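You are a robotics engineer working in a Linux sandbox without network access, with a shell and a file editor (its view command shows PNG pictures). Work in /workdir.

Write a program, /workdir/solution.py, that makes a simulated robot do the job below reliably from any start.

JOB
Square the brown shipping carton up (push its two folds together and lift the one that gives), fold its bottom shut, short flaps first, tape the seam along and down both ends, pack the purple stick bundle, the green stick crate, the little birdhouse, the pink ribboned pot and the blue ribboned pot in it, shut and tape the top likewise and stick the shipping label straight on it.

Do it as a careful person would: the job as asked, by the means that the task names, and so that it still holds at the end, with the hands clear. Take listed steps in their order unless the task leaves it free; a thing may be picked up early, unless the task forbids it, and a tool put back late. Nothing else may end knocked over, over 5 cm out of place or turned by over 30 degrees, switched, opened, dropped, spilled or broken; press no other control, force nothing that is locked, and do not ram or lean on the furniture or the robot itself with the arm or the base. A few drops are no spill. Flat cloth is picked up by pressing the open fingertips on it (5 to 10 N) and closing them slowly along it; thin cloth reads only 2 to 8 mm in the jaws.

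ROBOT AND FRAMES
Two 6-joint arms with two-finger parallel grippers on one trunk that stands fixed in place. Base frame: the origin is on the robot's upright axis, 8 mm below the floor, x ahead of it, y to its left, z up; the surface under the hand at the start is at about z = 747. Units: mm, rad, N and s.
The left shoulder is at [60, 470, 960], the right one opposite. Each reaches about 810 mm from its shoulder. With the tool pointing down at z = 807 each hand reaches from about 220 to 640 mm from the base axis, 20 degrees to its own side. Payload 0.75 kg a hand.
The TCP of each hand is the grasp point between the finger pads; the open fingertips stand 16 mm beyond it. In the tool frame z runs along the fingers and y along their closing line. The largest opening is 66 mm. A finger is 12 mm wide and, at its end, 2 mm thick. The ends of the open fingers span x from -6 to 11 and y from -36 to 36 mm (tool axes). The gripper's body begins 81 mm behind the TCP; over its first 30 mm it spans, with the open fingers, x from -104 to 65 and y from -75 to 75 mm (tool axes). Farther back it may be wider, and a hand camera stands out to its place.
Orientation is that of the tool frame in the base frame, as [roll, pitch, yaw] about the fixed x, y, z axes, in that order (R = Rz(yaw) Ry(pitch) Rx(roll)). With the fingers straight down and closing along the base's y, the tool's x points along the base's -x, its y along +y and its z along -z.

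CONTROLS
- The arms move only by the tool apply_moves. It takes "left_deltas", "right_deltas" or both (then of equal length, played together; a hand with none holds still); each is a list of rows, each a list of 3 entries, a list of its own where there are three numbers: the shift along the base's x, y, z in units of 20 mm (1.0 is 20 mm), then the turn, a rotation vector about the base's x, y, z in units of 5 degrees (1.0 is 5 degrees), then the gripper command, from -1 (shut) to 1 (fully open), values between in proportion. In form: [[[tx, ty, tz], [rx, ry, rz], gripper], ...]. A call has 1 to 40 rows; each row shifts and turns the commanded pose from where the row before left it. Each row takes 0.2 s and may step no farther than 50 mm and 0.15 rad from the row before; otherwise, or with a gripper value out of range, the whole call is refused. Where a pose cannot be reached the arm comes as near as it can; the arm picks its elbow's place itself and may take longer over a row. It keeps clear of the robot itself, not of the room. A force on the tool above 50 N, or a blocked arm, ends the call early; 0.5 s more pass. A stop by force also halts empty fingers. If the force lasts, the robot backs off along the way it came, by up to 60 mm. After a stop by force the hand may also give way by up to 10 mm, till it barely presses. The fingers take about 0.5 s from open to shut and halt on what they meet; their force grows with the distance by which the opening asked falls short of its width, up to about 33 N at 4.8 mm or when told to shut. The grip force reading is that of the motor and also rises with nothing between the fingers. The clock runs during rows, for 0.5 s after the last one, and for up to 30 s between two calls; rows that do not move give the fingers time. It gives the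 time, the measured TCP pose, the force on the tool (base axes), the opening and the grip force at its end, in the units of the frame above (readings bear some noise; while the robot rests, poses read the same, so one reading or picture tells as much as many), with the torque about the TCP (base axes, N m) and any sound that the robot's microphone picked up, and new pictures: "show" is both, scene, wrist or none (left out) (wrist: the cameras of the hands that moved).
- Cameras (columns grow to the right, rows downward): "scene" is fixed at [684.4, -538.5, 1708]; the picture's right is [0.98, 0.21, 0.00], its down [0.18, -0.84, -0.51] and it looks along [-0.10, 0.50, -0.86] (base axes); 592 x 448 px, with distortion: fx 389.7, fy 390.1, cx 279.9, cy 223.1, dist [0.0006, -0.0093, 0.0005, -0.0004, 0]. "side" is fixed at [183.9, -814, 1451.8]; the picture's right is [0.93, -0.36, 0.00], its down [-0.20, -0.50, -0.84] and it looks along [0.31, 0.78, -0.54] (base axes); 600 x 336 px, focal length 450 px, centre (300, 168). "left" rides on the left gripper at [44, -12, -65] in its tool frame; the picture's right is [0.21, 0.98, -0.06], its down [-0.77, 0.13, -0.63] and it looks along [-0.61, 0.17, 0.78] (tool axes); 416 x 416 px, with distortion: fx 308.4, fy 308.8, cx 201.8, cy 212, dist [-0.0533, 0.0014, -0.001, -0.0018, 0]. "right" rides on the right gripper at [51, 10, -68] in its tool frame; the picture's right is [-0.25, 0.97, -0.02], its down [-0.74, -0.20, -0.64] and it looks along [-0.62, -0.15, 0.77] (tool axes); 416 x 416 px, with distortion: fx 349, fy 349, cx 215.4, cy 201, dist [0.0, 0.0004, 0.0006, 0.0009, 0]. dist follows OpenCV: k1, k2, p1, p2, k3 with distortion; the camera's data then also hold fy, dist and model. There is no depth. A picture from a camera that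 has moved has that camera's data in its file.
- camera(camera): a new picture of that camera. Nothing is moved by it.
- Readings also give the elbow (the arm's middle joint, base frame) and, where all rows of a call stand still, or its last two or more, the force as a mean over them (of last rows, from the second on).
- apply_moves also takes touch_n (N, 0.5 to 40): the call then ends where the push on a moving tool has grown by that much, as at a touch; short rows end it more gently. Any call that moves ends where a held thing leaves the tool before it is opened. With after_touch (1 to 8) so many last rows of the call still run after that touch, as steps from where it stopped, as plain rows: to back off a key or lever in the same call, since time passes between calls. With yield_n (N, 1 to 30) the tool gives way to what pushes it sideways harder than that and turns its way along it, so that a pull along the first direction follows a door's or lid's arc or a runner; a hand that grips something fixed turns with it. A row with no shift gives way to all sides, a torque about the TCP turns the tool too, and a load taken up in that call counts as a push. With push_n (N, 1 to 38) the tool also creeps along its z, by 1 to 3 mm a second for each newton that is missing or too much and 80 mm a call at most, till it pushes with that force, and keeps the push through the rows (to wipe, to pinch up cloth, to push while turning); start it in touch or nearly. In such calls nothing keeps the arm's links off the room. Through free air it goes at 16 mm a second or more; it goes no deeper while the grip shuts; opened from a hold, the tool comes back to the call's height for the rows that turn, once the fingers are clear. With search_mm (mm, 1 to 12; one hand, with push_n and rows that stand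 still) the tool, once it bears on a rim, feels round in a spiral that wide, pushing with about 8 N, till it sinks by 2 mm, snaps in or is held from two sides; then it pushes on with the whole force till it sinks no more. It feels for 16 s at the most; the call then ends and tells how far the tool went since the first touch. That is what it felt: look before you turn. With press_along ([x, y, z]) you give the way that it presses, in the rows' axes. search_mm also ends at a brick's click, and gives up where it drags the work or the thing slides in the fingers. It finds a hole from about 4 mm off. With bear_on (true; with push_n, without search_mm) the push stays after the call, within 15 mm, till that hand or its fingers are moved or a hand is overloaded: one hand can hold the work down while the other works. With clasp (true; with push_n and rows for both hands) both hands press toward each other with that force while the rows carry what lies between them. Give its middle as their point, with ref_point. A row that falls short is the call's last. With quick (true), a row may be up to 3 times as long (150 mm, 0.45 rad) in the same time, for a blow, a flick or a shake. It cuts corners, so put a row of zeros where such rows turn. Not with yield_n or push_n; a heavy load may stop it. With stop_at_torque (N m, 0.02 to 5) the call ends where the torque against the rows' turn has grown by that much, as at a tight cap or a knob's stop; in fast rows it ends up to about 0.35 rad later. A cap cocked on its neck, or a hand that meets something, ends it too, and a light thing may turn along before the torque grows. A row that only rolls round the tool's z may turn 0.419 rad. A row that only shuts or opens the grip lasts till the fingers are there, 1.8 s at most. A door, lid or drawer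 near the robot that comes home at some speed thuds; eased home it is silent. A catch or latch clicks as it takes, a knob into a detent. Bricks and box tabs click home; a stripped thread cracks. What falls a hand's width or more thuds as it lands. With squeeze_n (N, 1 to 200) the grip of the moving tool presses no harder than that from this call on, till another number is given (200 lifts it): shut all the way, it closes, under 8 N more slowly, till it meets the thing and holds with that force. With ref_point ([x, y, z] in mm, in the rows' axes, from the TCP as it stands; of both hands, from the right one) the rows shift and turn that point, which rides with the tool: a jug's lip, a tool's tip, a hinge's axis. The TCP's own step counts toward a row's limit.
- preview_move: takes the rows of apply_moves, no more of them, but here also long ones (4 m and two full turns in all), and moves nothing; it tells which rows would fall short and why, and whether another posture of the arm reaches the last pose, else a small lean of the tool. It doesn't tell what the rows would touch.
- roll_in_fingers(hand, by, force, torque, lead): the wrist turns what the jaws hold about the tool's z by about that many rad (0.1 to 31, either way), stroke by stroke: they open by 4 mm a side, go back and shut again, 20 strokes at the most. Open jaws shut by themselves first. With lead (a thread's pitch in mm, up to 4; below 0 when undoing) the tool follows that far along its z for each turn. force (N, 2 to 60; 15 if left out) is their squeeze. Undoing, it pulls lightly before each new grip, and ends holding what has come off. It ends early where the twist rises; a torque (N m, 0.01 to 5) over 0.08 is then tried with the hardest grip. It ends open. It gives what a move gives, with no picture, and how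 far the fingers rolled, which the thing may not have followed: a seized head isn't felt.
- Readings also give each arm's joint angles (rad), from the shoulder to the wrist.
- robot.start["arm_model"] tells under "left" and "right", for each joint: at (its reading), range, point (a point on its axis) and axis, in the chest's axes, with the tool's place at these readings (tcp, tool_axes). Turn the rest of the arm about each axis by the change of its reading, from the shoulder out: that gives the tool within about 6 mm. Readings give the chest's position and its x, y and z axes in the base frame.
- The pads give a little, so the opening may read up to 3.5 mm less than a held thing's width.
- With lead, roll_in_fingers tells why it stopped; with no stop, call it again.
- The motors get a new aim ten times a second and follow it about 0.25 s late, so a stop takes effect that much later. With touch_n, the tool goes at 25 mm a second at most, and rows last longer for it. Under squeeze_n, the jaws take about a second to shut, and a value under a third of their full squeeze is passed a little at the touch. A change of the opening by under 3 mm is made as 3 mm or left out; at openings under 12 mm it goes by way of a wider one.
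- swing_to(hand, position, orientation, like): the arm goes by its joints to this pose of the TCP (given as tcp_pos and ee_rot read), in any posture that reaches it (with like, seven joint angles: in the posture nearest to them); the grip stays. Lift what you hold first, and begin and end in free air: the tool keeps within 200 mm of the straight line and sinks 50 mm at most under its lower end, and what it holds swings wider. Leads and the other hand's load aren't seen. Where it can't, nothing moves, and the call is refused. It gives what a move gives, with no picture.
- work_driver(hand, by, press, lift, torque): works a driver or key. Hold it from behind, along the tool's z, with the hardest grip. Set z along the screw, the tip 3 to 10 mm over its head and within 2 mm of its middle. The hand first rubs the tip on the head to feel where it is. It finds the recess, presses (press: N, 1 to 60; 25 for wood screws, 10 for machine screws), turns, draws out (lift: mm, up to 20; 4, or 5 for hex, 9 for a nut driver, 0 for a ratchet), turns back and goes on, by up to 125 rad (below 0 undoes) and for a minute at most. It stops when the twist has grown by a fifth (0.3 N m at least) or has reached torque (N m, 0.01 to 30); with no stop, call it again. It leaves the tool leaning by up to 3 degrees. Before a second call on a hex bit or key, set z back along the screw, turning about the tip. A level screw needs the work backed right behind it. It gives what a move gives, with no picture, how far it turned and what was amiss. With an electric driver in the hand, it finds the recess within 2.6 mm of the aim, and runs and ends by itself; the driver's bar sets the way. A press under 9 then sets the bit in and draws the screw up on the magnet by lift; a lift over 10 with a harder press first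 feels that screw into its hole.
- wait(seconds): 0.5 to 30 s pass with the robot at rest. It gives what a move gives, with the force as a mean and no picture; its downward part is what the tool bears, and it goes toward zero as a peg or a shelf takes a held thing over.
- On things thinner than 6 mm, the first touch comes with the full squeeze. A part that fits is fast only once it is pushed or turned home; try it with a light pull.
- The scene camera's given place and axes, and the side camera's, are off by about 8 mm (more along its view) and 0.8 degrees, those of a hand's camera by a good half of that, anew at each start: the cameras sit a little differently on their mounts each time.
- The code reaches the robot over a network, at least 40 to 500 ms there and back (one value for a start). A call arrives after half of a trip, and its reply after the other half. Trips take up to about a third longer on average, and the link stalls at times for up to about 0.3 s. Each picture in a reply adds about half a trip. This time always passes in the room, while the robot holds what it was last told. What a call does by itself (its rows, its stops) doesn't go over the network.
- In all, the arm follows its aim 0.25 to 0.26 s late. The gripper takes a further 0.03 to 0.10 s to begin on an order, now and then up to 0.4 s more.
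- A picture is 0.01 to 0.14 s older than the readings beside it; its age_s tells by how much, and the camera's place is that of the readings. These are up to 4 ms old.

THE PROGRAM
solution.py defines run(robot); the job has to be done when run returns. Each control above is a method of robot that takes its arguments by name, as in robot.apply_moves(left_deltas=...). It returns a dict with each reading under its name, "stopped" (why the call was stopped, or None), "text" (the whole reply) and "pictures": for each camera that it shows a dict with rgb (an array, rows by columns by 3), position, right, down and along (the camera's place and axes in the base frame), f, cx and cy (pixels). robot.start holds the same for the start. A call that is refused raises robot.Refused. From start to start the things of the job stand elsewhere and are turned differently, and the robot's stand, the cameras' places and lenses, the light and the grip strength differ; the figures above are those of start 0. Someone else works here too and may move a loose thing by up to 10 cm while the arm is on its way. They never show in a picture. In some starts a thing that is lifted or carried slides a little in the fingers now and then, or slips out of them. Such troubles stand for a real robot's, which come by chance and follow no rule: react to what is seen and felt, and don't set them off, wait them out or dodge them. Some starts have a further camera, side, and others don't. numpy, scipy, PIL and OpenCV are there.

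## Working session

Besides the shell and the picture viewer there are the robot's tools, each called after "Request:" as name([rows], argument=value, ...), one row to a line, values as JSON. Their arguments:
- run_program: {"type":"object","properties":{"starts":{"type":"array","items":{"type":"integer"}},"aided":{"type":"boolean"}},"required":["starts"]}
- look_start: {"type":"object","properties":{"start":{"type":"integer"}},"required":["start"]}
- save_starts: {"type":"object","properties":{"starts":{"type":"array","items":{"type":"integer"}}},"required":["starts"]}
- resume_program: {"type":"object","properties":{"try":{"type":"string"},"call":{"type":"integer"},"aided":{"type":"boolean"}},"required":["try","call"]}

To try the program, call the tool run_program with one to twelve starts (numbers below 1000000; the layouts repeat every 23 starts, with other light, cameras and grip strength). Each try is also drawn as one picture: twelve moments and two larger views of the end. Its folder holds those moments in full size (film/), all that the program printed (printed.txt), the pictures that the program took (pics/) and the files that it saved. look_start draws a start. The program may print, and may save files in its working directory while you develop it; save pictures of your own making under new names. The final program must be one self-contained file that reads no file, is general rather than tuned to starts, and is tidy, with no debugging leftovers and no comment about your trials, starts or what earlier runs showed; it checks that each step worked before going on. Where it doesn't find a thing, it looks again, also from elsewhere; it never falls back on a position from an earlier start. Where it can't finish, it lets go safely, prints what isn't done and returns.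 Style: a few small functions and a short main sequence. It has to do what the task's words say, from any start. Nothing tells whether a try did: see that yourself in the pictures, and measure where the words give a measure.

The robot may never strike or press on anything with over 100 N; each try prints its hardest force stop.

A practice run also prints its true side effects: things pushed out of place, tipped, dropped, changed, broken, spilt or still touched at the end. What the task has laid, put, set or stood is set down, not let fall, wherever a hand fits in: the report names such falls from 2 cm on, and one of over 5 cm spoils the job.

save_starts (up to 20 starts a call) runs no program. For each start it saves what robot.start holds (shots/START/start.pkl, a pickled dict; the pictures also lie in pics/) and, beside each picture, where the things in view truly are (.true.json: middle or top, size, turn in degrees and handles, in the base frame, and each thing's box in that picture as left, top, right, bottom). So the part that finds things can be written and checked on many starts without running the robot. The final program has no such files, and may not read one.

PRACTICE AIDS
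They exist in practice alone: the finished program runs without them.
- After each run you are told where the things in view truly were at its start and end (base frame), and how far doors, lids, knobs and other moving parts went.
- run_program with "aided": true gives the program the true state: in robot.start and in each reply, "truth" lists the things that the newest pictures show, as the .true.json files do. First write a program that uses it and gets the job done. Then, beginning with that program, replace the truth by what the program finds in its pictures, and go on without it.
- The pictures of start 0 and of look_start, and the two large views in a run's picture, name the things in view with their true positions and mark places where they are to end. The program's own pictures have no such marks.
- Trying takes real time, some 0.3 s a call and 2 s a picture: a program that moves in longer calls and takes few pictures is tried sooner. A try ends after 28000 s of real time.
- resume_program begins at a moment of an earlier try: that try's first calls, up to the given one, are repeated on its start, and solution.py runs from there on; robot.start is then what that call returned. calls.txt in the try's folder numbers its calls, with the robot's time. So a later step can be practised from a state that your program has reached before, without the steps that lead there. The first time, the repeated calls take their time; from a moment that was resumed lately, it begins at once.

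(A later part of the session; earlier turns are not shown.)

```bash
cd /workdir && cat src/d_camera.py src/e_sight.py src/f_carry.py
```

```text
# ---------------------------------------------------------------- cameras and calibration

def nudge(values):
    """A small shift in mm and turn in degrees."""
    return Pose(values[:3], spin(np.radians(values[3:6])))


def lens(focal, centre):
    return np.vstack([np.column_stack([np.diag(focal), centre]), Z])


class Camera:
    """A hand's camera: its lens, its place on the tool and its colour cast."""

    def __init__(self, arm, picture):
        self.arm, self.zoom, self.grey = arm, 1.0, np.ones(3)
        self.mount = self.told = arm.told.inv @ Pose(picture["position"], axes(picture["along"], vec(*picture["right"])))
        self.focal = vec(picture["f"], picture.get("fy", picture["f"]))
        self.centre = vec(picture["cx"], picture["cy"]) - 0.5
        self.size = picture["rgb"].shape[1::-1]
        K = lens(self.focal, self.centre)
        self.maps = cv2.initUndistortRectifyMap(K, vec(*picture.get("dist", [0] * 5)), None, K, self.size, cv2.CV_32FC1)


class View:
    """A picture, freed of distortion, with the joint angles at which it was taken."""

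    def __init__(self, camera, picture):
        self.camera, self.motors, self.opening = camera, camera.arm.motors, round(camera.arm.width)
        self.rgb = cv2.remap(picture["rgb"], *camera.maps, cv2.INTER_CUBIC, borderMode=cv2.BORDER_REPLICATE)
        self.update()

    def update(self):
        self.pose = self.camera.arm.pose_at(self.motors) @ self.camera.mount
        self.focal = self.camera.focal * self.camera.zoom
        self.unproject = self.pose.R @ np.linalg.inv(lens(self.focal, self.camera.centre))

    def project(self, points):
        local = (points - self.pose.p) @ self.pose.R
        return local[..., :2] / np.maximum(local[..., 2:], 5) * self.focal + self.camera.centre

    def sample(self, picture, points):
        """A picture's values where it shows rows of points; zero outside it."""
        return cv2.remap(picture, self.project(points).astype(np.float32), None, cv2.INTER_LINEAR)


def snap(rig, arm):
    rig.go(arm, None)
    return View(arm.camera, rig.robot.camera(camera=arm.name)["pictures"][arm.name])


def look(rig, arm, target, places, roll=0):
    """A list with a view of the target from the first of these places that the arm can take its camera to, if any."""
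    ways = ([Step(Pose(place, axes(target - place, y=-X) @ turn(Z, 180 + arm.side * (roll + more))) @ arm.camera.mount.inv, OPEN)]
            for place in places for more in sorted(range(-150, 181, 30), key=abs))
    try:
        way = rig.choose(arm, ways, enough=20, least=12)
    except Trouble:
        return []
    rig.travel({arm: way})
    return [snap(rig, arm)]


def park(rig, *arms):
    rig.travel({arm: [Step(Pose((290, 430 * arm.side, 1080), DOWN), OPEN)] for arm in arms})


def matched(views):
    """Pairs of pixels that seem to show the same spot, and the views that they lie in."""
    sift, features = cv2.SIFT_create(700, contrastThreshold=0.02, enable_precise_upscale=True), []
    for k, view in enumerate(views):
        keys, looks = sift.detectAndCompute(view.rgb, None)
        if len(keys) > 10:
            features.append((k, np.array([key.pt for key in keys]), np.sqrt(looks / looks.sum(1, keepdims=True))))
    pixels, owners = [], []
    for (a, at_a, looks_a), (b, at_b, looks_b) in combinations(features, 2):
        unlike = 1 - looks_a @ looks_b.T
        best, (first, second) = unlike.argmin(1), np.partition(unlike, 1, 1)[:, :2].T
        good = (first < 0.6 * second) & (unlike.argmin(0)[best] == np.arange(len(best)))
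        good &= np.linalg.norm(at_a - at_b[best], axis=1) > 6
        pixels += zip(at_a[good], at_b[best[good]])
        owners += [(a, b)] * good.sum()
    return np.reshape(pixels, (-1, 2, 2)), np.reshape(owners, (-1, 2)).astype(int)


def crossing(views, pixels, owners):
    """Where the rays of matched pixels pass each other, and by how many pixels they miss."""
    eyes = np.array([view.pose.p for view in views])[owners]
    u, v = np.einsum("nkij,nkj->kni", np.array([view.unproject for view in views])[owners], np.insert(pixels, 2, 1, -1))
    between = eyes[:, 1] - eyes[:, 0]
    normal, across_u, across_v = np.cross(u, v), np.cross(between, u), np.cross(between, v)
    depth = (across_v * normal).sum(1) / (normal * normal).sum(1)
    miss = (normal * between).sum(1) / np.sqrt((across_u ** 2 + across_v ** 2).sum(1))
    return eyes[:, 0] + u * depth[:, None], miss * views[0].focal[0]


# How far the joints' zeros, the shoulder's frame, the camera's mount and its focal length may be off.
DOUBT = vec(*np.radians([0.7, 0.6, 0.6, 2.5, 2.5, 2.5]), 1, 1, 1, 0.1, 0.1, 0.01, 3, 3, 4, 0.3, 0.3, 0.3, 0.01)


def calibrate(arms, views):
    """Fits both arms and their cameras so that all views agree; returns the spots that they show."""
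    def misses(x, used):
        for arm, values in zip(arms, x.reshape(2, -1) * DOUBT):
            arm.offsets, arm.base = values[:6], nudge(values[6:]) + arm.mount
            arm.camera.mount, arm.camera.zoom = arm.camera.told @ nudge(values[12:]), 1 + values[18]
        for view in views:
            view.update()
        return crossing(views, pixels[used], owners[used])[1]

    def errors(x, used, within):
        miss = misses(x, used) * 3 / within
        return np.concatenate([0.6 * miss / np.hypot(1, miss), x])

    pixels, owners = matched(views)
    x, pair = np.zeros(2 * len(DOUBT)), owners @ (len(views), 1)
    for within in (45, 12, 4, 1.5):
        used = np.abs(misses(x, ...)) < within
        used &= np.bincount(pair, used)[pair] >= 6
        if used.sum() < 1000:
            raise Trouble("the hands' pictures have too little in common")
        x = least_squares(errors, x, max_nfev=8, args=(used, within)).x
    misses(x, used);log('cal',used.sum(),len(used),'%.2f'%np.median(np.abs(misses(x,used))),*[np.degrees(a.offsets) for a in arms])
    return crossing(views, pixels[used], owners[used])[0]


# For the left arm, and mirrored for the right one: the camera's place, where it looks, and its roll.
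SURVEY = [((300, 380, 1150), (330, 410, 740), 0), ((430, 270, 1130), (290, 270, 740), 90),
          ((420, 120, 1130), (300, 50, 740), 150), ((400, 80, 1150), (470, 170, 740), 30),
          ((380, 250, 1150), (470, 410, 740), -60), ((500, 330, 1130), (580, 360, 740), -30),
          ((300, 350, 1120), (430, 130, 740), 60), ((280, 330, 1120), (620, 130, 770), 100),
          ((450, 350, 1080), (700, 80, 790), -30), ((330, 60, 1150), (640, 40, 760), 0),
          ((400, -30, 1050), (720, 40, 810), 120), ((450, 150, 1000), (750, 30, 830), 180),
          ((300, 150, 980), (720, 40, 820), -120), ((480, 20, 1100), (700, 40, 790), -90),
          ((380, 230, 950), (720, 50, 810), 40)]


def survey(rig):
    """Views of the whole table from both hands, with their wrists in all manner of postures."""
    views = []
    park(rig, *rig.arms)
    for arm in rig.arms:
        mirror = vec(1, arm.side, 1)
        for place, target, roll in SURVEY:
            views += look(rig, arm, mirror * target, [mirror * place], roll)
        park(rig, arm)
    return views


# ---------------------------------------------------------------- finding things

# Colours by the logarithms of red and of blue over green.
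COLOURS = {"grey": (0, 0), "table": (-0.22, 0.13), "pale": (0.05, -0.15), "brown": (0.2, -0.3), "purple": (0.6, 0.75), "green": (-0.42, -0.7),
           "pink": (0.95, 0.47), "blue": (-0.75, 0.58), "red": (0.78, -0.05)}
SHADES = [*COLOURS, "white", "dark"]
CARDBOARD = "brown or pale, maybe purple green pink blue"


def balance(camera, views):
    """Takes a camera's grey from its own fingers, the only part of its pictures that is always dark."""
    pictures = np.array([view.rgb for view in views if view.camera is camera])
    brightest = pictures.max((0, 3))
    fingers = ndimage.binary_erosion(brightest < cv2.threshold(brightest, 0, 1, cv2.THRESH_OTSU)[0], iterations=5)
    camera.grey = pictures[:, fingers].mean((0, 1))


@lru_cache(64)
def classified(view):
    """Each pixel's place in the list of shades; the camera's own fingers count as dark."""
    rgb = (cv2.GaussianBlur(view.rgb, (0, 0), 0.6) / view.camera.grey + 0.03).astype(np.float32)
    tint = np.log(rgb[..., ::2] / rgb[..., 1:2])
    nearest = np.argmin([((tint - colour) ** 2).sum(-1) for colour in COLOURS.values()], 0)
    dark = ndimage.binary_opening((nearest == 0) & (rgb[..., 1] < 1.9), iterations=2)
    white = cv2.morphologyEx(np.uint8((nearest <= 1) & (rgb[..., 0] > 2.6)), cv2.MORPH_CLOSE, np.ones((7, 7)))
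    tool = view.camera.arm.pose_at(view.motors)
    fingers = silhouette(view, [tool(finger_points(view.opening, side)[:30]) for side in (1, -1)])
    return np.select([fingers > 0, white > 0, dark], [SHADES.index(shade) for shade in ("dark", "white", "dark")], nearest)


@lru_cache(64)
def evidence(view, colour):
    """From 1 where a pixel has one of these colours to -1 where not; the dark robot may hide anything."""
    sure = colour.partition("maybe")[0]
    votes = np.float32([1 if shade in sure else 0 if shade in colour + "dark" else -1 for shade in SHADES])
    return cv2.GaussianBlur(votes[classified(view)], (0, 0), 1.2)


def silhouette(view, parts):
    canvas = np.zeros(view.rgb.shape[:2], np.uint8)
    for part in parts:
        corners = (np.clip(view.project(part), -3000, 3000) * 16).astype(np.int32)
        cv2.fillConvexPoly(canvas, cv2.convexHull(corners), 1, shift=4)
    return canvas


def support(views, colour, parts):
    """How many pixels speak for a body of these convex parts, less those that speak against it."""
    masks = [silhouette(view, parts) for view in views]
    return sum(cv2.mean(evidence(view, colour), mask)[0] * cv2.countNonZero(mask) for view, mask in zip(views, masks))


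def likeness(views, colour, parts):
    """From 0 to 1: how well a body's outline fits the patch of its colour."""
    hits, misses = 0, 30
    for view in views:
        votes, inside = evidence(view, colour), silhouette(view, parts)
        around = cv2.dilate(inside, np.ones((21, 21))) > inside
        hits += votes[inside > 0].clip(0).sum()
        misses += votes[around].clip(0).sum() - votes[inside > 0].clip(None, 0).sum()
    return hits / (hits + misses)


def climb(score, start, steps, rounds=(1, -0.5, 0.3)):
    """The best values near the start; those with no step stay."""
    values, steps = np.array(start, float), np.diag(steps)[np.flatnonzero(steps)]
    for size in rounds:
        simplex = np.eye(len(steps) + 1)[:, 1:] * size
        values = values + minimize(lambda x: -score(values + x @ steps), simplex[0], method="Nelder-Mead",
                                   options=dict(initial_simplex=simplex, xatol=abs(size) / 8, fatol=np.inf)).x @ steps
    return values


def level(x, y, z, yaw):
    return Pose((x, y, z), turn(Z, yaw))


def chart(views, colour, height):
    """Spots 5 mm apart on a level, and the mean evidence of a colour at each."""
    spots = grid(np.arange(100, 900, 5), np.arange(-700, 700, 5), (height,)).reshape(160, 280, 3)
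    total, weights = np.zeros((160, 280)), 0.05
    for view in views:
        votes = view.sample(evidence(view, colour), spots)
        steepness = ((view.pose.p[2] - height) / np.linalg.norm(view.pose.p - spots, axis=-1)) ** 4
        total, weights = total + votes * steepness, weights + np.abs(votes) * steepness
    return spots, total / weights


def showing(views, point, most=8):
    """The views that show a point best."""
    return sorted(views, key=lambda view: (np.abs(view.project(point) / view.camera.size - 0.5).max() > 0.5,
                                           unit(point - view.pose.p)[2]))[:most]


def disc(x, y, z, radius):
    return Block(Pose((x, y, z)), (2 * radius, 2 * radius, 0), radius).outline(0)


def upright(*size, radius=0):
    return [Block(Pose(Z * size[2] / 2), size, radius)]


# A thing's telling colour and the convex parts that have it, the turn that leaves them alike, its solid shape,
# the least and most width in the fingers, the height of its frame above the table, and its weight.
Thing = namedtuple("Thing", "colour parts symmetry blocks widths height kg", defaults=(None, 0, 0.03))
THINGS = {
    "flat carton": Thing("brown or pale", [np.vstack([grid(span, (cut - 289.5, -50), (1, 13)), grid(span, (119.5 - cut,), (1, 7))])
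                                   for span, cut in (((-47, 47), 0), ((-134, 134), 4))], 180,
                         [Block(Pose((0, -85, 6)), (272, 412, 12))]),
    "tape gun": Thing("red or pink", [disc(36, 8.5, 24, 37.4), grid((-151, -25), (-28, -8), (-12, 12))], 360,
                      [Block(Pose((36, 8.5, 0)), (110, 110, 56), 55), Block(Pose((-88, -18, 0)), (126, 24, 30)),
                       Block(level(112, -33, 0, -32), (92, 36, 56), 12)], (16, 28), 29, 0.3),
    "label": Thing("white, maybe pale", [grid((-57, 57), (-38, 38), (0,))], 180, [Block(Pose((35, 0, -38)), (110, 110, 76))], (-1, 3), 75),
    "purple stick bundle": Thing("purple", [grid((13 * end, 55 * end), (-15, 15), (1, 23)) for end in (1, -1)], 180,
                                 upright(112, 30, 24), (20, 42)),
    "green stick crate": Thing("green", [grid((x, 36), (y, 22), (4, 31)) * (end, end, 1) for x, y in ((-36, 13), (27, -22))
                                         for end in (1, -1)], 180, upright(74, 48, 32), (40, 54)),
    "little birdhouse": Thing("green", [np.vstack([grid((0,), (-23, 23), (62,)), grid((x,), (-23, 23), (42,))])
                                        for x in (-23, 23)], 180, upright(50, 48, 62), (30, 56)),
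    "pink ribboned pot": Thing("pink", [disc(0, 0, 57, 21)], 1, upright(50, 50, 61, radius=24), (40, 55)),
    "blue ribboned pot": Thing("blue", [disc(0, 0, 57, 21)], 1, upright(50, 50, 61, radius=24), (40, 55))}


def solids(name, pose):
    return [Block(pose @ block.pose, 2 * block.half, block.radius) for block in THINGS[name].blocks]


def fit_thing(views, name, starts, climbing=0):
    """The pose of a thing near one of these that suits the views best, how well it fits and how plainly they show it."""
    def score(values):
        return support(seen, colour, [level(*values)(part) for part in parts])

    colour, parts, symmetry = THINGS[name][:3]
    middle = np.mean(parts[0], 0)
    seen = showing(views, starts[0](middle))
    rough = max((climb(score, (*start.p, start.yaw), (8, 8, 0, 12), [2]) for start in starts), key=score)
    *place, yaw = climb(score, rough, (4, 4, climbing, 3))
    pose = level(*place, yaw - symmetry * np.round((yaw - starts[0].yaw) / symmetry))
    shown = sum(np.abs(view.sample(evidence(view, colour), pose([(parts[0] + middle) / 2]))).mean() for view in seen)
    return pose, likeness(seen, colour, [pose(part) for part in parts]), min(shown, 1)


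def locate(views, name, guess, region, climbing=0):
    """The pose of a thing within a region, level with a guess and turned like it, and how well it fits there."""
    colour, parts, symmetry = THINGS[name][:3]
    middle = np.mean(parts[0], 0)
    spots, votes = chart(views, colour, guess(middle)[2])
    blur = np.ptp(np.vstack(parts)[:, :2], axis=0).min() / 15
    heat = ndimage.gaussian_filter(votes.clip(0), blur) - ndimage.gaussian_filter(votes.clip(0), 2 * blur)
    heat *= region.distance(spots) < 0
    peaks = (heat == ndimage.maximum_filter(heat, 7)) & (heat > max(0.5 * heat.max(), 0.05))
    groups = [[placed(middle, spot, turn(Z, yaw)) for yaw in guess.yaw + np.arange(0, symmetry, 36)]
              for spot in spots[peaks][np.argsort(-heat[peaks])[:4]]]
    found = [fit_thing(views, name, starts, climbing) for starts in [[guess]] + groups if views]
    return max((one for one in found if region.distance(one[0].p) < 0), key=lambda one: one[1] * one[2], default=(guess, 0))[:2]


def remember(rig, name, pose):
    rig.things[name], rig.room[name] = pose, solids(name, pose)
    return pose


def overlook(rig, arm, target, bearing=0):
    """A list with a view of a target from above, from the arm's side or so many degrees round from there."""
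    toward = turn(Z, -arm.side * bearing) @ unit((arm.mount - target) * (X + Y))
    return look(rig, arm, target, [target + toward * out + Z * up for out, up in ((110, 330), (190, 280), (260, 230))])


def see(rig, name, views=()):
    """Finds a thing anew and notes its place; unless these views show it where it was, further ones are taken."""
    last, views = rig.things[name], list(views)
    if views:
        pose, fit, _ = fit_thing(views, name, [last]);seen_log(rig,name,pose,fit)
        if fit > 0.62 and apart(pose, last) < 15:
            return remember(rig, name, pose)
    arm = min(rig.arms, key=lambda arm: (bool(arm.held) or arm.force.any(), np.linalg.norm(arm.mount - last.p)))
    for bearing in (0, 50, -50):
        views += overlook(rig, arm, last.p, bearing)
        pose, fit = locate(views, name, last, Block(last, (400, 400, 400), 200));seen_log(rig,name,pose,fit,'+')
        if fit > 0.62:
            return remember(rig, name, pose)
    raise Trouble(f"the {name} is not to be seen")


def strays(rig, views):
    """The goods whose colour these views show where there should be none of them."""
    def astray(view, colour):
        known = silhouette(view, [block.outline(-1, 1) for item in rig.things.items() for block in solids(*item)])
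        return (evidence(view, colour)[cv2.dilate(known, np.ones((31, 31))) == 0] > 0.9).sum() > 400

    return [name for name in GOODS if name not in rig.packed and any(astray(view, THINGS[name].colour) for view in views)]


def fit_carton(views, guess, loose):
    """The carton that fits the views best, and how well; `loose` tells if its shear and each upper flap may differ."""
    def carton(values):
        box = Carton(Pose(guess.pose.p + (*values[:2], 0), turn(Z, values[2]) @ guess.pose.R), guess.shear + values[3],
                     np.minimum(guess.upper + values[4:], np.maximum(guess.upper, 90)), guess.lower)
        return box.but(pose=box.pose + Z * (guess.wall(FRONT).p - box.wall(FRONT).p))

    def score(values):
        return support(views, CARDBOARD, carton(values).panels()) - 0.5 * values[4:] @ values[4:]

    rough = climb(score, np.zeros(8), (10, 10, 5, 6 * loose[0], 0, 0, 0, 0), (2, -1))
    box = carton(climb(score, rough, (3, 3, 1.5, *np.multiply(loose, (2, 8, 8, 8, 8)))))
    return box, likeness(views, CARDBOARD, box.panels())


def view_carton(rig, guess, arms):
    middle = guess.bulk()[0].pose.p
    rig.carton, rig.room["carton"] = guess, guess.bulk()
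    return [view for arm, (ahead, aside) in product(arms, ((120, 220), (-80, 250))) for view in look(
        rig, arm, middle, [middle + (ahead - less, (aside + less / 2) * arm.side, 300 - less) for less in (0, 40, 80)])]


def see_carton(rig, guess, arms, loose=(0, 1, 1, 1, 1), others=()):
    """Finds the carton near a guess, or near one of some others, and notes it; returns these hands' views of it."""
    views = view_carton(rig, guess, arms)
    box, fit = max((fit_carton(views, one, loose) for one in (guess, *others)), key=lambda option: option[1]);carton_log(rig,guess,box,fit,views)
    expect(fit > 0.85, "the carton does not stand as it should")
    rig.carton, rig.room["carton"] = box, box.bulk()
    return views


def reach_carton(rig, ways):
    """Brings hands to the start of their ways and makes sure that the carton is still where it was seen."""
    rig.travel(ways)
    views = [snap(rig, arm) for arm in ways];carton_log(rig,rig.carton,rig.carton,likeness(views, CARDBOARD, rig.carton.panels()),views,'near')
    expect(likeness(views, CARDBOARD, rig.carton.panels()) > 0.6, "the carton is not where it was")


def table_top(views, flat):
    """The space over the table, as a block whose middle lies in the table's surface."""
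    spots, votes = chart(views, "table pale brown purple green pink blue red", flat.p[2])
    patches = ndimage.label(ndimage.binary_opening(ndimage.gaussian_filter(votes, 1) > 0, iterations=3))[0]
    bare = (patches == np.bincount(patches[patches > 0]).argmax()) & (chart(views, "table", flat.p[2])[1] > 0)
    middle, size, yaw = cv2.minAreaRect(spots[ndimage.binary_opening(bare, iterations=2)][:, :2].astype(np.float32))
    return Block(level(*middle, flat.p[2], yaw), (*size, 300))


def leaning_board(views, spots, table):
    """The board with the folding instructions; most of the spots that the views have in common lie on it."""
    def board(values):
        return Block(level(*values) @ Pose((0, 0, 137), turn(Y, 30)), (10, 430, 310))

    start = (*np.median(spots[(spots[:, 2] > table + 30) & (spots[:, 0] > 600)], 0)[:2], table, 0)
    seen = showing(views, vec(*start[:3]), 14)
    return board(climb(lambda values: support(seen, "white grey pale brown", [board(values).outline(-1, -0.3)]), start, (20, 20, 0, 4)))


def take_stock(rig):
    """Calibrates the arms and finds everything on the table."""
    rig.room = {"table": [Block(Pose((500, 0, 735)), (2000, 2000, 200))], "board": [Block(Pose((900, 0, 735)), (520, 2000, 600))]}
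    views = survey(rig)
    spots = calibrate(rig.arms, views);keep(rig,views,spots)
    chart_table(rig, views, spots)


def chart_table(rig, views, spots):
    for arm in rig.arms:
        balance(arm.camera, views)
    ahead = Pose((430, 0, 740))
    flat, fit = locate(views, "flat carton", ahead, Block(ahead, (700, 1000, 300)), 4)
    expect(fit > 0.85, "the flat carton is not to be seen")
    rig.table, height = table_top(views, flat), flat.p[2]
    rig.room = {"table": [Block(Pose((500, 0, height - 50)), (2000, 2000, 100))],
                "stand": [Block(Pose((0, 0, 735)), (360, 1400, 200))], "board": [leaning_board(views, spots, height)]}
    for name, thing in THINGS.items():
        pose, fit = locate(views, name, Pose(rig.table.pose.p + Z * thing.height), rig.table);seen_log(rig,name,pose,fit)
        remember(rig, name, pose)
        if fit < 0.7:
            see(rig, name)
    rig.place, rig.gun_home = level(380, -28, height, 33), rig.things["tape gun"]


# ---------------------------------------------------------------- handling loose things

SHUTTING, ROLLS = [None, 0, 0, 0, 0], (1, -1)
TILTS, SKEWS = (0, 15, -15, 30, -30, 42, -42, 52, -52), (0, 7, -7, 15, -15, 30, -30)
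# The height at which each good is held, and the turn after which it can be held alike.
GOODS = {"purple stick bundle": (21, 180), "green stick crate": (27, 180), "little birdhouse": (42, 90),
         "pink ribboned pot": (48, 20), "blue ribboned pot": (48, 20)}
GUN_GRIP = placed(TIP, vec(-37, -17, -8), axes(-Z, X))


def pad(side, opening=OPEN):
    """The end of one finger's pad, in the tool frame."""
    return TIP + Y * side * opening / 2


def pressing(spot, opening, force, heading, slant, roll):
    """The way of a hand that bears on a spot with its fingertips and leaves; it leans toward a heading."""
    touch = placed(TIP - X * roll * min(slant / 6, 6), spot, turn(Z, heading) @ turn(Y, slant) @ axes(-Z, -X * roll))
    return [[Step(touch + Z * 35, opening), touch, Step(touch, None, -Z * force)], [touch, touch + Z * 35]]


def braced(rig, arm, way, speed, push=1):
    """Leads one arm along a way, pausing at each step, while the other stays and takes up the sideways push."""
    other = rig.other(arm)
    for step in steps_of(way):
        force = step.force * push
        rig.move({arm: Step(step.to, step.grip, force), other: Step(other.aim, None, other.force * Z - force * (X + Y))}, speed)


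def approach(rig, name, plan):
    """Brings hands to the start of the ways planned for a thing's pose, anew if things have moved; returns the ways."""
    for _ in range(4):
        before = dict(rig.things)
        ways = plan(before[name])
        rig.travel(ways)
        views = [snap(rig, arm) for arm in ways]
        if max(apart(see(rig, one, views), before[one]) for one in {name, *strays(rig, views)}) < 15:
            ways = {arm: carried_along(way, rig.things[name] @ before[name].inv) for arm, way in ways.items()}
            rig.travel(ways)
            return ways
    raise Trouble(f"the {name} does not stay in its place")


def carried_along(way, motion):
    if isinstance(way, (list, tuple)):
        return [carried_along(leg, motion) for leg in way]
    step = Step.of(way)
    return Step(step.to and motion @ step.to, step.grip, motion.R @ step.force)


def reaching(name, grip):
    return [Step(grip @ Pose(-Z * 55) + Z * 25, min(THINGS[name].widths[1] + 20, OPEN)), Step(grip)]


def holding(name, tilt):
    return Pose(Z * (GOODS[name][0] - abs(tilt) / 7), turn(Y, tilt) @ DOWN)


def holds(name, tilt, skew=0):
    """The poses of a hand on a thing, in the thing's frame; it may be askew as far as the open jaws allow."""
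    if name not in GOODS:
        return [GUN_GRIP @ Pose(R=turn(Z, skew))] * (tilt == 0 and abs(skew) < 20)
    step, width = GOODS[name][1], 2 * THINGS[name].blocks[0].half[1]
    fits = abs(skew) <= min(OPEN - width, step / 2)
    return [Pose(R=turn(Z, angle + skew)) @ holding(name, tilt) for angle in range(0, 360, step) if fits]


def access(rig, arm, name, pose, tilt, blocks):
    return max(rig.leeway(arm, reaching(name, pose @ hold), blocks) for hold in holds(name, tilt))


def pick_up(rig, arm, name, grips):
    """Grips a thing with the first of these poses in its own frame that the hand has room for."""
    def plan(pose):
        return {arm: rig.choose(arm, (reaching(name, pose @ hold) for hold in grips), [name])}

    grip = approach(rig, name, plan)[arm][-1].to
    rig.go(arm, grip, speed=60)
    rig.settle(arm)
    rig.go(arm, SHUTTING);log(rig.robot.n,'grip',name,arm.name,arm.width)
    least, most = THINGS[name].widths
    expect(least <= arm.width <= most, f"the fingers did not shut on the {name} as they should")
    arm.held, arm.hold = name, rig.things[name].inv @ grip
    arm.cargo = np.vstack([block.outline(-1, 1) for block in solids(name, arm.hold.inv)])
    arm.load = THINGS[name].kg, arm.hold.inv(X * 10)
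    del rig.room[name]


def lower(rig, arm, grip, wider):
    """Sets down what a hand holds and opens the fingers by so much; returns where the thing then stands."""
    name, pose = arm.held, grip @ arm.hold.inv
    rig.go(arm, grip + Z * 15, speed=80)
    rig.go(arm, Step(grip + -Z, None, -2 * Z), speed=40)
    arm.unload()
    rig.go(arm, Step(grip, min(arm.width + wider, OPEN)), None, None)
    return remember(rig, name, pose)


def set_down(rig, arm, pose):
    """Carries what a hand holds to a pose on the table and leaves it there."""
    name, grip = arm.held, pose @ arm.hold
    rig.travel({arm: [grip + Z * 70, grip]})
    lower(rig, arm, grip, 25)
    rig.go(arm, reaching(name, grip)[0].to, speed=80)
    see(rig, name, [snap(rig, arm)])
```

```bash
cd /workdir && cat src/g_square.py src/h_fold.py src/i_tape.py
```

```text
# ---------------------------------------------------------------- squaring and turning the carton

NAIL = vec(8, 0, 16)
# By how many degrees the carton is opened and tipped and the left hand leans, and the hands' push.
BREAKING = [(5, 0, 17, 12), (8, 0, 17, 18), (15, 0, 17, 16), (27, 0, 17, 12)]
SQUARING = [(40, 0, 17, 10), (60, 1, 18, 8), (75, 6, 24, 7), (90, 14, 30, 7), (107, 25, 36, 7), (128, 37, 44, 8),
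            (107, 23, 38, 5), (92, 12, 33, 3), (80, 6, 28, 1), (68, 3, 22, 0)]


def squeezing(flat, rows, gap=0, lifts=(0, 0)):
    """The ways of both hands, each with the edges of its fingertips on one of the carton's two folds."""
    def steps(opened, tipped, lean, force):
        foot = vec(0, -120 - 115 * (1 - np.cos(np.radians(min(opened, 75)))), CARD)
        folds = foot + turn(X, tipped) @ Y * 240, foot - turn(X, tipped - opened) @ Y * 170
        return [Step(flat @ placed(NAIL, fold + vec(0, side * gap, lift), turn(X, -side * tilt) @ turn(Z, 90 * side) @ DOWN),
                     16, flat.R @ unit(folds[1] - folds[0]) * force * side)
                for side, fold, tilt, lift in zip((1, -1), folds, (lean, 8), lifts)]

    return list(zip(*(steps(*row) for row in rows)))


def beside_folds(flat, force, gap, lifts):
    return squeezing(flat, [(2, 0, 17, force)], gap, lifts)


def squaring(flat):
    return list(zip(beside_folds(flat, 0, 9, (100, 100)), beside_folds(flat, 0, 9, (0, 0)), squeezing(flat, SQUARING)))


def break_open(rig, flat, height):
    """Pushes the folds together and lifts the right one; tells whether the carton gave.

    It gives only if the fingertips bear on the creases themselves, so their heights are taken from the table."""
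    def nails():
        return np.array([flat.inv(arm.pose(NAIL)) for arm in rig.arms])

    rig.both(beside_folds(flat, 0, 9, (12, 6)), speed=90)
    rig.settle(*rig.arms)
    rig.both([Step(step.to, None, -3 * Z) for step, in beside_folds(flat, 0, 9, (-4, -12))], speed=25)
    wanted = nails()[:, 2] + (0.3, height)
    lifts = wanted - (CARD, CARD + 6)
    for gain in (1, 0.8, 0.6, 0.5, 0.5, 0.5, 0.5, 0):
        rig.both(beside_folds(flat, 0, 9, lifts), speed=25)
        rig.both(beside_folds(flat, 3, 0, lifts), speed=25)
        miss = nails()[:, 2] - wanted
        if np.abs(miss).max() < 0.9:
            break
        lifts -= gain * miss
    rig.both(beside_folds(flat, 8, 0, lifts))
    span = np.linalg.norm(np.diff(nails(), axis=0));log(rig.robot.n,'wanted',wanted,'miss',miss,gain,'span %.0f'%span)
    if span > 398:
        for row in BREAKING:
            rig.both(squeezing(flat, [row], 0, lifts), speed=30);log('  F',*[round(np.linalg.norm(rig.robot.last[a.name+'_contact_force'])) for a in rig.arms])
        log('  span %.0f'%np.linalg.norm(np.diff(nails(), axis=0)))
        if 6 < span - np.linalg.norm(np.diff(nails(), axis=0)) < 24:
            return True
    rig.both(beside_folds(flat, 4, 0, lifts), speed=50)
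    for lift in (5, 100):
        rig.both(beside_folds(flat, 0, 12, (lift, lift)))
    return False


def opened(flat):
    """The tube that a flat carton springs back to once it has been squared."""
    return Carton(flat @ Pose((0, -112, 81), turn(Y, -90)), 24)


def square_up(rig):
    if rig.carton:
        return
    for height in (7.2, 8, 6.4, 7.2, 9, 5.5):
        slide_flat(rig, rig.flat_place)
        approach(rig, "flat carton", lambda pose: dict(zip(rig.arms, squaring(pose))))
        flat = rig.things["flat carton"]
        if break_open(rig, flat, height):
            break
        see(rig, "flat carton", [snap(rig, arm) for arm in rig.arms])
    else:
        raise Trouble("neither fold of the carton gives")
    rig.both(squeezing(flat, SQUARING), speed=60, rate=25)
    for gap, lifts in ((12, (10, 10)), (30, (110, 60))):
        rig.both(squeezing(flat, SQUARING[-1:], gap, lifts))
    del rig.room["flat carton"], rig.things["flat carton"]
    rig.bound_for = opened(flat)
    see_carton(rig, opened(flat), rig.arms, (1, 0, 0, 0, 0))
    park(rig, rig.right)


def carried(box, end):
    """Poses of the carton from one rest to another, clear of the table in between."""
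    def lowest(pose):
        return box.but(pose=pose).bulk()[0].outline(-1, 1)[:, 2].min()

    poses = [box.pose.toward(end, part) for part in np.linspace(0, 1, 7)]
    return [pose + Z * (lowest(end) + 22 - lowest(pose)) for pose in poses] + [end + -Z * 2]


def upending(box, place, slant, along, roll):
    """The way of a hand that takes the lying carton by its uppermost flap, stands it at a place and leaves."""
    grip = box.pose.inv @ box.flap(BACK, -8) @ placed(TIP, vec(0, along, 52), turn(X, slant) @ axes(-Z, y=X * roll))
    before, after = (pose @ grip @ Pose(-Z * 60) for pose in (box.pose, place))
    return [[Step(before, 50), box.pose @ grip, SHUTTING], [pose @ grip for pose in carried(box, place)],
            [None, 50, 50, 50, after]]


def carry_carton(rig, arm, way, end):
    expect(arm.width > 1, "the fingers missed the carton's flap")
    arm.held, rig.bound_for = "carton", end
    rig.go(arm, way, speed=70, rate=25)
    arm.held, rig.carton, rig.room["carton"] = None, end, end.bulk()


def stand_up(rig, leaving=()):
    """Stands the lying carton at its place; the right hand, if it holds it, leaves by this way."""
    left, right = rig.arms
    box = rig.carton
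    if box.pose.R[2, 2] > 0.5:
        return
    place = rig.place + Z * (LID if box.lower.any() else FLAP_END)
    take, carry, leave = way = rig.choose(left, (upending(box, place, *style) for style in product((-15, -30, 0, -45), (60, 30), ROLLS)),
                                          ["carton"], 10)
    reach_carton(rig, {left: way})
    rig.go(left, take, speed=60);log(rig.robot.n,'flap',left.width)
    rig.go(right, leaving, speed=50)
    park(rig, right)
    carry_carton(rig, left, carry, box.but(pose=place, shear=box.shear / 2))
    rig.go(left, leave, speed=70)
    see_carton(rig, rig.carton, rig.arms, (box.shear != 0, 1, 1, 1, 1))


def toppling(box, place, pitch):
    """The way of a hand that takes the upturned carton by the end of a flap it stands on, lays it down and leaves."""
    grip = placed(TIP, vec(-HALF_WIDTH, -91, 24 - FLAP_END), turn(X, -pitch) @ axes(Y, y=-X))
    return [[Step(box.pose @ (grip + vec(0, -55, 110)), 30), box.pose @ (grip + -Y * 50)],
            [Step(box.pose @ grip, None, box.pose.R @ Y * 3), SHUTTING, box.pose @ grip],
            [pose @ grip for pose in carried(box, place)],
            [Step(place @ (grip + -X * 6), 16), None, None, place @ (grip + vec(-6, -65, 15))]]


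def lying_down(place):
    """The carton on its side, open toward the robot, and its pose there as seen from its other end."""
    pose = Pose(place.p + (20, 15, HALF_WIDTH + CARD / 2), turn(Y, -90))
    return Carton(pose, lower=SHUT), pose @ Pose(R=turn(Y, 180))


def lay_down(rig):
    """Lays the upturned carton on its side with the right hand; returns the way by which that hand can leave it."""
    left, right = rig.arms
    box, (lying, toppled) = rig.carton, lying_down(rig.place)
    bear, lift = rig.choose(left, (pressing(box.pose((-60, 30, LID)), 30, 22, box.pose.yaw + 90, *style)
                                   for style in product((30, 15), ROLLS)), ["carton", "other arm"])
    near, take, lay, leave = rig.choose(right, (toppling(box, toppled, pitch) for pitch in (32, 38, 26)),
                                        ["carton", "table", "other arm"], 10)
    reach_carton(rig, {right: [near, take, lay, leave], left: [bear, lift]})
    rig.go(left, bear, speed=60)
    rig.go(right, near)
    rig.settle(right)
    braced(rig, right, take, speed=35);log(rig.robot.n,'topple',right.width)
    rig.go(left, lift)
    park(rig, left)
    carry_carton(rig, right, lay, lying)
    return leave


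def turn_over(rig):
    stand_up(rig, () if rig.carton.lower.any() else lay_down(rig))


# ---------------------------------------------------------------- folding the flaps

SLANTS, SPREAD = (0, 15, -15, 30, -30), -38


def on_flap(box, side, roll, angle, opening, lean=0, force=0, slant=0, along=0, reach=73):
    """A step with the outer fingertip on a flap; the hand leans outward, and is slanted along the hinge."""
    flap = box.flap(side, angle)
    R = box.wall(side).R @ turn(Y, lean) @ turn(X, -slant) @ axes(-Z, y=X * roll)
    finger = pad(roll, max(opening, CARD)) + X * roll * np.clip(slant / 6, -6, 6)
    return Step(placed(finger, flap((CARD / 2, along, reach)), R), opening, -flap.R[:, 0] * force)


def shifted(step, shift, opening=None):
    return Step(step.to + shift, step.grip if opening is None else opening)


def astride(box, side, step, opening):
    """The steps that set open jaws over a flap's edge and bring it to a step made for an upright flap."""
    away = box.flap(side, box.upper[side])(Z * 88) - box.flap(side, 0)(Z * 88)
    return [shifted(step, shift, opening) for shift in (away + Z * 45, away, 0)]


def spreading(box, side, slant, roll):
    """The way of a hand that bends a flap outward from within."""
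    def push(angle, force):
        flap = box.flap(side, angle)
        R = box.wall(side).R @ turn(X, -slant) @ axes(-Z, y=X * roll)
        return Step(placed(pad(roll, CARD), flap((-CARD / 2, 0, 66)), R), 0, flap.R[:, 0] * force)

    first, last = push(box.upper[side] + 16, 0), push(-25, 0)
    return [[shifted(first, Z * 60), first, push(0, 1), push(-20, 2), push(-40, 3), push(-60, 3), push(-80, 4)],
            [push(-55, 1), last, shifted(last, Z * 70)]]


def gathering(box, side, slant, roll):
    """The way of a hand that stands a spread flap up again, leaning out just enough for its neighbours."""
    upright = on_flap(box, side, roll, 0, 0, slant=slant)
    return [[astride(box, side, upright, 45), on_flap(box, side, roll, 8, 45, 0, 3, slant)],
            [shifted(upright, 0, 45), shifted(upright, Z * 50, 45)]]


def tucking(found, box, side, slant, roll):
    """The way of a hand that pinches a short flap, squares the tube at its place, folds the flap in and leaves."""
    rows = [(0, 0, 0, 0), (15, 0, 0, 0), (17, 30, 0, 2), (28, 34, 3, 3), (45, 34, 10, 4), (65, 26, 20, 5),
            (85, 16, 27, 5), (103, 16, 25, 6), (95, 16, 25, 5), (70, 16, 20, 0)]
    *tuck, ease = [on_flap(box, side, roll, *row, np.interp(row[0], (25, 85), (slant, 0))) for row in rows]
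    return [[astride(found, side, on_flap(found, side, roll, 0, 0, slant=slant), 45), SHUTTING], tuck,
            [ease, shifted(on_flap(box, side, roll, 50, 16, 20, 0, slant), Z * 62)]]


def closing_back(box, slant):
    """The way of a hand that holds the left flap down with one finger while its jaws bend the back flap over it,
    and then shuts that flap until its open jaws stand across the seam, a fingertip on each long flap."""
    def fork(angle, opening, reach, force=0):
        grip = placed(TIP, vec(0, 86, reach), turn(X, -slant) @ axes(-Z, y=X))
        return Step(box.flap(BACK, angle) @ grip, opening, -Z * force)

    def push(angle, reach, lean=0, force=0, opening=OPEN):
        return on_flap(box, BACK, 1, angle, opening, lean, force, slant, 62, reach)

    shut = [push(8, 62), [push(angle, 66 - angle / 8, 6, 3 + angle / 12) for angle in (25, 45, 60, 75, 88)], push(90, 54, 0, 24)]
    if is_tucked(box):
        return [shifted(shut[0], Z * 50), shut]
    return [[fork(0, 56, 108), fork(0, 56, 50), fork(0, 56, 5, 5), fork(0, 14, 5, 5),
             fork(22, 11, 6, 5), fork(38, 11, 14, 5), fork(54, 6, 15, 5)],
            [push(15, 12, -20, 0, 20), push(5, 14), shut]]


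def is_tucked(box):
    """Tells whether the short flaps lie under a long one that has been shut and has sprung back."""
    return min(*box.upper[[LEFT, RIGHT]], box.upper[[BACK, FRONT]].max()) > 35


def closing_front(box, roll):
    """The way of a hand that pushes the front flap shut, opposite the other hand, bears on it and leaves."""
    def push(angle, force):
        return on_flap(box, FRONT, roll, angle, 0, 35, force, 25, -22, 62)

    shut = [push(angle, np.interp(angle, (-5, 15, 90), (0, 4.5, 10))) for angle in np.linspace(box.upper[FRONT] - 17, 90, 8)]
    return [[shifted(shut[0], box.pose.R @ (-25, 0, 50)), *shut, push(90, 18)], [push(90, 0), shifted(push(90, 0), Z * 80)]]


def approach_flaps(rig, sides, make, slants=SLANTS):
    """Brings each hand to the start of a way for its flap; returns the legs of both ways in pairs."""
    ways = {arm: rig.choose(arm, (make(side, *style) for style in product(slants, ROLLS)), ("carton", "other arm"))
            for arm, side in zip(rig.arms, sides)}
    reach_carton(rig, ways)
    return zip(*ways.values())


def bend_flaps(rig, sides, make, slants, angle):
    """Works two opposite flaps, after which they should rest at about this angle."""
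    box = rig.carton
    rig.bound_for = box.but(upper=np.where(np.isin(range(4), sides), angle, box.upper))
    for leg in approach_flaps(rig, sides, partial(make, box), slants):
        rig.both(leg, speed=70)
    park(rig, *rig.arms)
    see_carton(rig, rig.bound_for, rig.arms)


def tuck_in(rig):
    """Folds the short flaps in with the carton at its place; returns the way by which the right hand can leave its flap."""
    if rig.carton.upper[[BACK, FRONT]].max() > 8:
        bend_flaps(rig, (BACK, FRONT), spreading, (38, 45), SPREAD)
    if rig.carton.upper[[BACK, FRONT]].min() < -22:
        bend_flaps(rig, (BACK, FRONT), gathering, (35, 45), -10)
    box = rig.carton.but(pose=rig.place + Z * (rig.carton.pose.p - rig.place.p), shear=0)
    rig.bound_for = box.but(upper=(47, 55, 47, 55))
    pinch, tuck, (leave_left, leave_right) = approach_flaps(rig, (LEFT, RIGHT), partial(tucking, rig.carton, box))
    rig.both(pinch, speed=60);log('   pinch',rig.left.width,rig.right.width)
    expect(min(arm.width for arm in rig.arms) > 1, "the fingers missed a short flap")
    rig.both(tuck, speed=60);probe(rig,'tucked')
    rig.go(rig.left, leave_left)
    see_carton(rig, box.but(upper=box.upper * (1, 0, 1, 0) + (0, 55, 0, 95)), [rig.left], (0, 1, 1, 1, 0))
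    expect(rig.carton.upper[LEFT] > 25, "the short flaps are not folded in")
    return leave_right


def fold_shut(rig):
    """Folds the upper flaps shut, the short ones first; the left hand stays on the seam."""
    left, right = rig.arms
    leave_flap = () if is_tucked(rig.carton) else tuck_in(rig)
    box = rig.carton
    fork, shut_back = back = rig.choose(left, (closing_back(box, slant) for slant in (58, 64, 52, 68, 48)), ("carton", "other arm"), 22)
    rig.travel({left: back})
    rig.go(left, fork, speed=60);probe(rig,'fork')
    rig.go(right, leave_flap)
    shut_front, leave = front = rig.choose(right, (closing_front(box, roll) for roll in ROLLS), ("carton",))
    rig.travel({right: front})
    braced(rig, right, shut_front, speed=60);probe(rig,'front')
    expect(apart(right.pose, right.goal) < 25, "the front flap jams")
    braced(rig, left, shut_back, speed=60)
    rig.go(right, leave);probe(rig,'shut')
    see_shut(rig, [right])


def see_shut(rig, arms):
    views = see_carton(rig, rig.carton.but(upper=SHUT), arms, (0, 1, 0, 1, 0))
    expect(rig.carton.upper.min() > 75, "the long flaps are not shut")
    return views


# ---------------------------------------------------------------- taping

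ROLLER = vec(140, -50, 0)
# The roller's place along the seam and above the lid, the gun's tilt, and its push along the seam and upward.
UP_FIRST_END = [(-185, 30, -30), (-175, -36, -30), (-150, -36, -30), (-136, -36, -30, 6), (-136, -5, -30, 6, 2)]
TO_MIDDLE = [(-136, 28, -30, 0, 2), (-117, 28, -30, 1, 1), (-115, 15, -28, 1, -6), (-50, 15, 0, 2, -7), (15, 15, 0, 2, -7)]
TO_LAST_END = [(70, 15, 15, 2, -7), (116, 15, 40, 2, -6), (130, 15, 48, 2), (147, 12, 52, 2)]
ONTO_LAST_END = [(147, -6, 55, 0, -1), (136, -8, 55, -6, -1)]
DOWN_LAST_END = [(136, height, 55, -6, -1) for height in range(-16, -46, -4)]
TEARING_OFF = [(150, -26, 50), (155, 30, 30), (160, 85, 20)]
RETURNING = [(60, 90, 10), (-100, 90, -15)]


def rolling(box, rows):
    """Steps that lead the gun's roller in the plane of the seam; it tapes toward the left wall."""
    def step(along, height, tilt, forward=0, upward=0):
        gun = box.pose @ placed(ROLLER, vec(0, along, LID + height), turn(X, -tilt) @ axes(-X, x=-Z))
        return Step(gun @ GUN_GRIP, None, box.pose.R @ vec(0, forward, upward))

    return [step(*row) for row in rows]


def take_gun(rig):
    pick_up(rig, rig.right, "tape gun", [GUN_GRIP])
    expect(rig.right.width < 22.7, "the tape gun sits askew in the fingers")
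    rig.right.contact = GUN_GRIP.inv(ROLLER)
    rig.go(rig.right, rig.right.goal + Z * 70, speed=80)


def step_aside(rig, box):
    """Moves the hand on the seam to a place beside it, out of the gun's path."""
    left = rig.left
    way = rig.choose(left, (pressing(box.pose((57, 45, LID)), OPEN, 20, box.pose.yaw + 30, slant, -1) for slant in (50, 58, 42)),
                     ("carton", "other arm"))
    rig.go(left, left.goal, left.goal + Z * 35, speed=60)
    rig.travel({left: way})
    rig.go(left, way[0], speed=60)


def lay_tape(rig, way, pushes=(1,)):
    """Rolls the gun along a way, with each of these shares of its push until tape is heard coming off the roll."""
    for push in pushes:
        rig.heard.clear()
        braced(rig, rig.right, way, 35, push)
        log('   roller',ints(rig.carton.pose.inv(rig.right.pose(rig.right.contact))-Z*LID))
        if any("rip" in sounds for sounds in rig.heard):
            return
    raise Trouble("no tape comes off the roll")


def tape_tints(views, box):
    """At spots along the seam and down both ends: how much more orange the seam looks than the card beside it."""
    spots = [Pose((0, along, LID)) for along in range(-108, 109, 12)]
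    spots += [Pose((0, end * (HALF_LENGTH + 2), LID - down), turn(X, -90 * end)) for end in (-1, 1) for down in (18, 30)]
    patches = np.array([grid(x + np.arange(-8, 9, 2), range(-5, 6), (0,)) for x in (-12, 12, -40, 40)])
    tints = np.zeros(len(spots))
    for (k, spot), view in product(enumerate(box.pose @ spot for spot in spots), views):
        if unit(view.pose.p - spot.p) @ spot.R[:, 2] > 0.25:
            clear = view.sample(evidence(view, "brown pale red"), spot(patches)).min(1) > 0.5
            tint = np.log(view.sample(view.rgb, spot(patches)).mean(1) + 1) @ (1, 0, -1)
            tints[k] = max(tints[k], *(tint[:2] - tint[2:]) * clear[:2] * clear[2:])
    return tints


def run_tape(rig):
    """Tapes up one end, along the seam that the left hand holds shut, and down the other end."""
    box, right = rig.carton, rig.right
    up, half, onward, onto, down, off = way = [
        rolling(box, rows) for rows in (UP_FIRST_END, TO_MIDDLE, TO_LAST_END, ONTO_LAST_END, DOWN_LAST_END, TEARING_OFF)]
    take_gun(rig)
    rig.travel({right: way});gun_in_hand(rig)
    lay_tape(rig, up, (1, 1.5, 2))
    lay_tape(rig, half)
    step_aside(rig, box)
    lay_tape(rig, onward)
    lay_tape(rig, onto, (1, 1.5, 2))
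    for step in down:
        if box.pose.inv(right.pose(right.contact))[2] > LID - 32:
            braced(rig, right, Step(step.to, None, right.force), speed=35)
    log('   end',ints(box.pose.inv(right.pose(right.contact))-Z*LID));braced(rig, right, off, speed=35);gun_in_hand(rig)
    rig.go(right, rolling(box, RETURNING))


def tape_seam(rig, space):
    """Tapes the seam, puts the gun back clear of a space and makes sure that the tape is all there."""
    left, right = rig.arms
    persist(rig, run_tape, [right])
    rig.go(left, left.goal, left.goal + Z * 60)
    park(rig, left)
    put_back(rig, right, rig.gun_home, space)
    views = see_shut(rig, rig.arms);log('tints',ints(tape_tints(views, rig.carton)[[0,9,18,19,20,21,22]]*100) if views[0] else '')
    expect(tape_tints(views, rig.carton).min() > 0.06, "the tape does not cover the seam and both ends")
```

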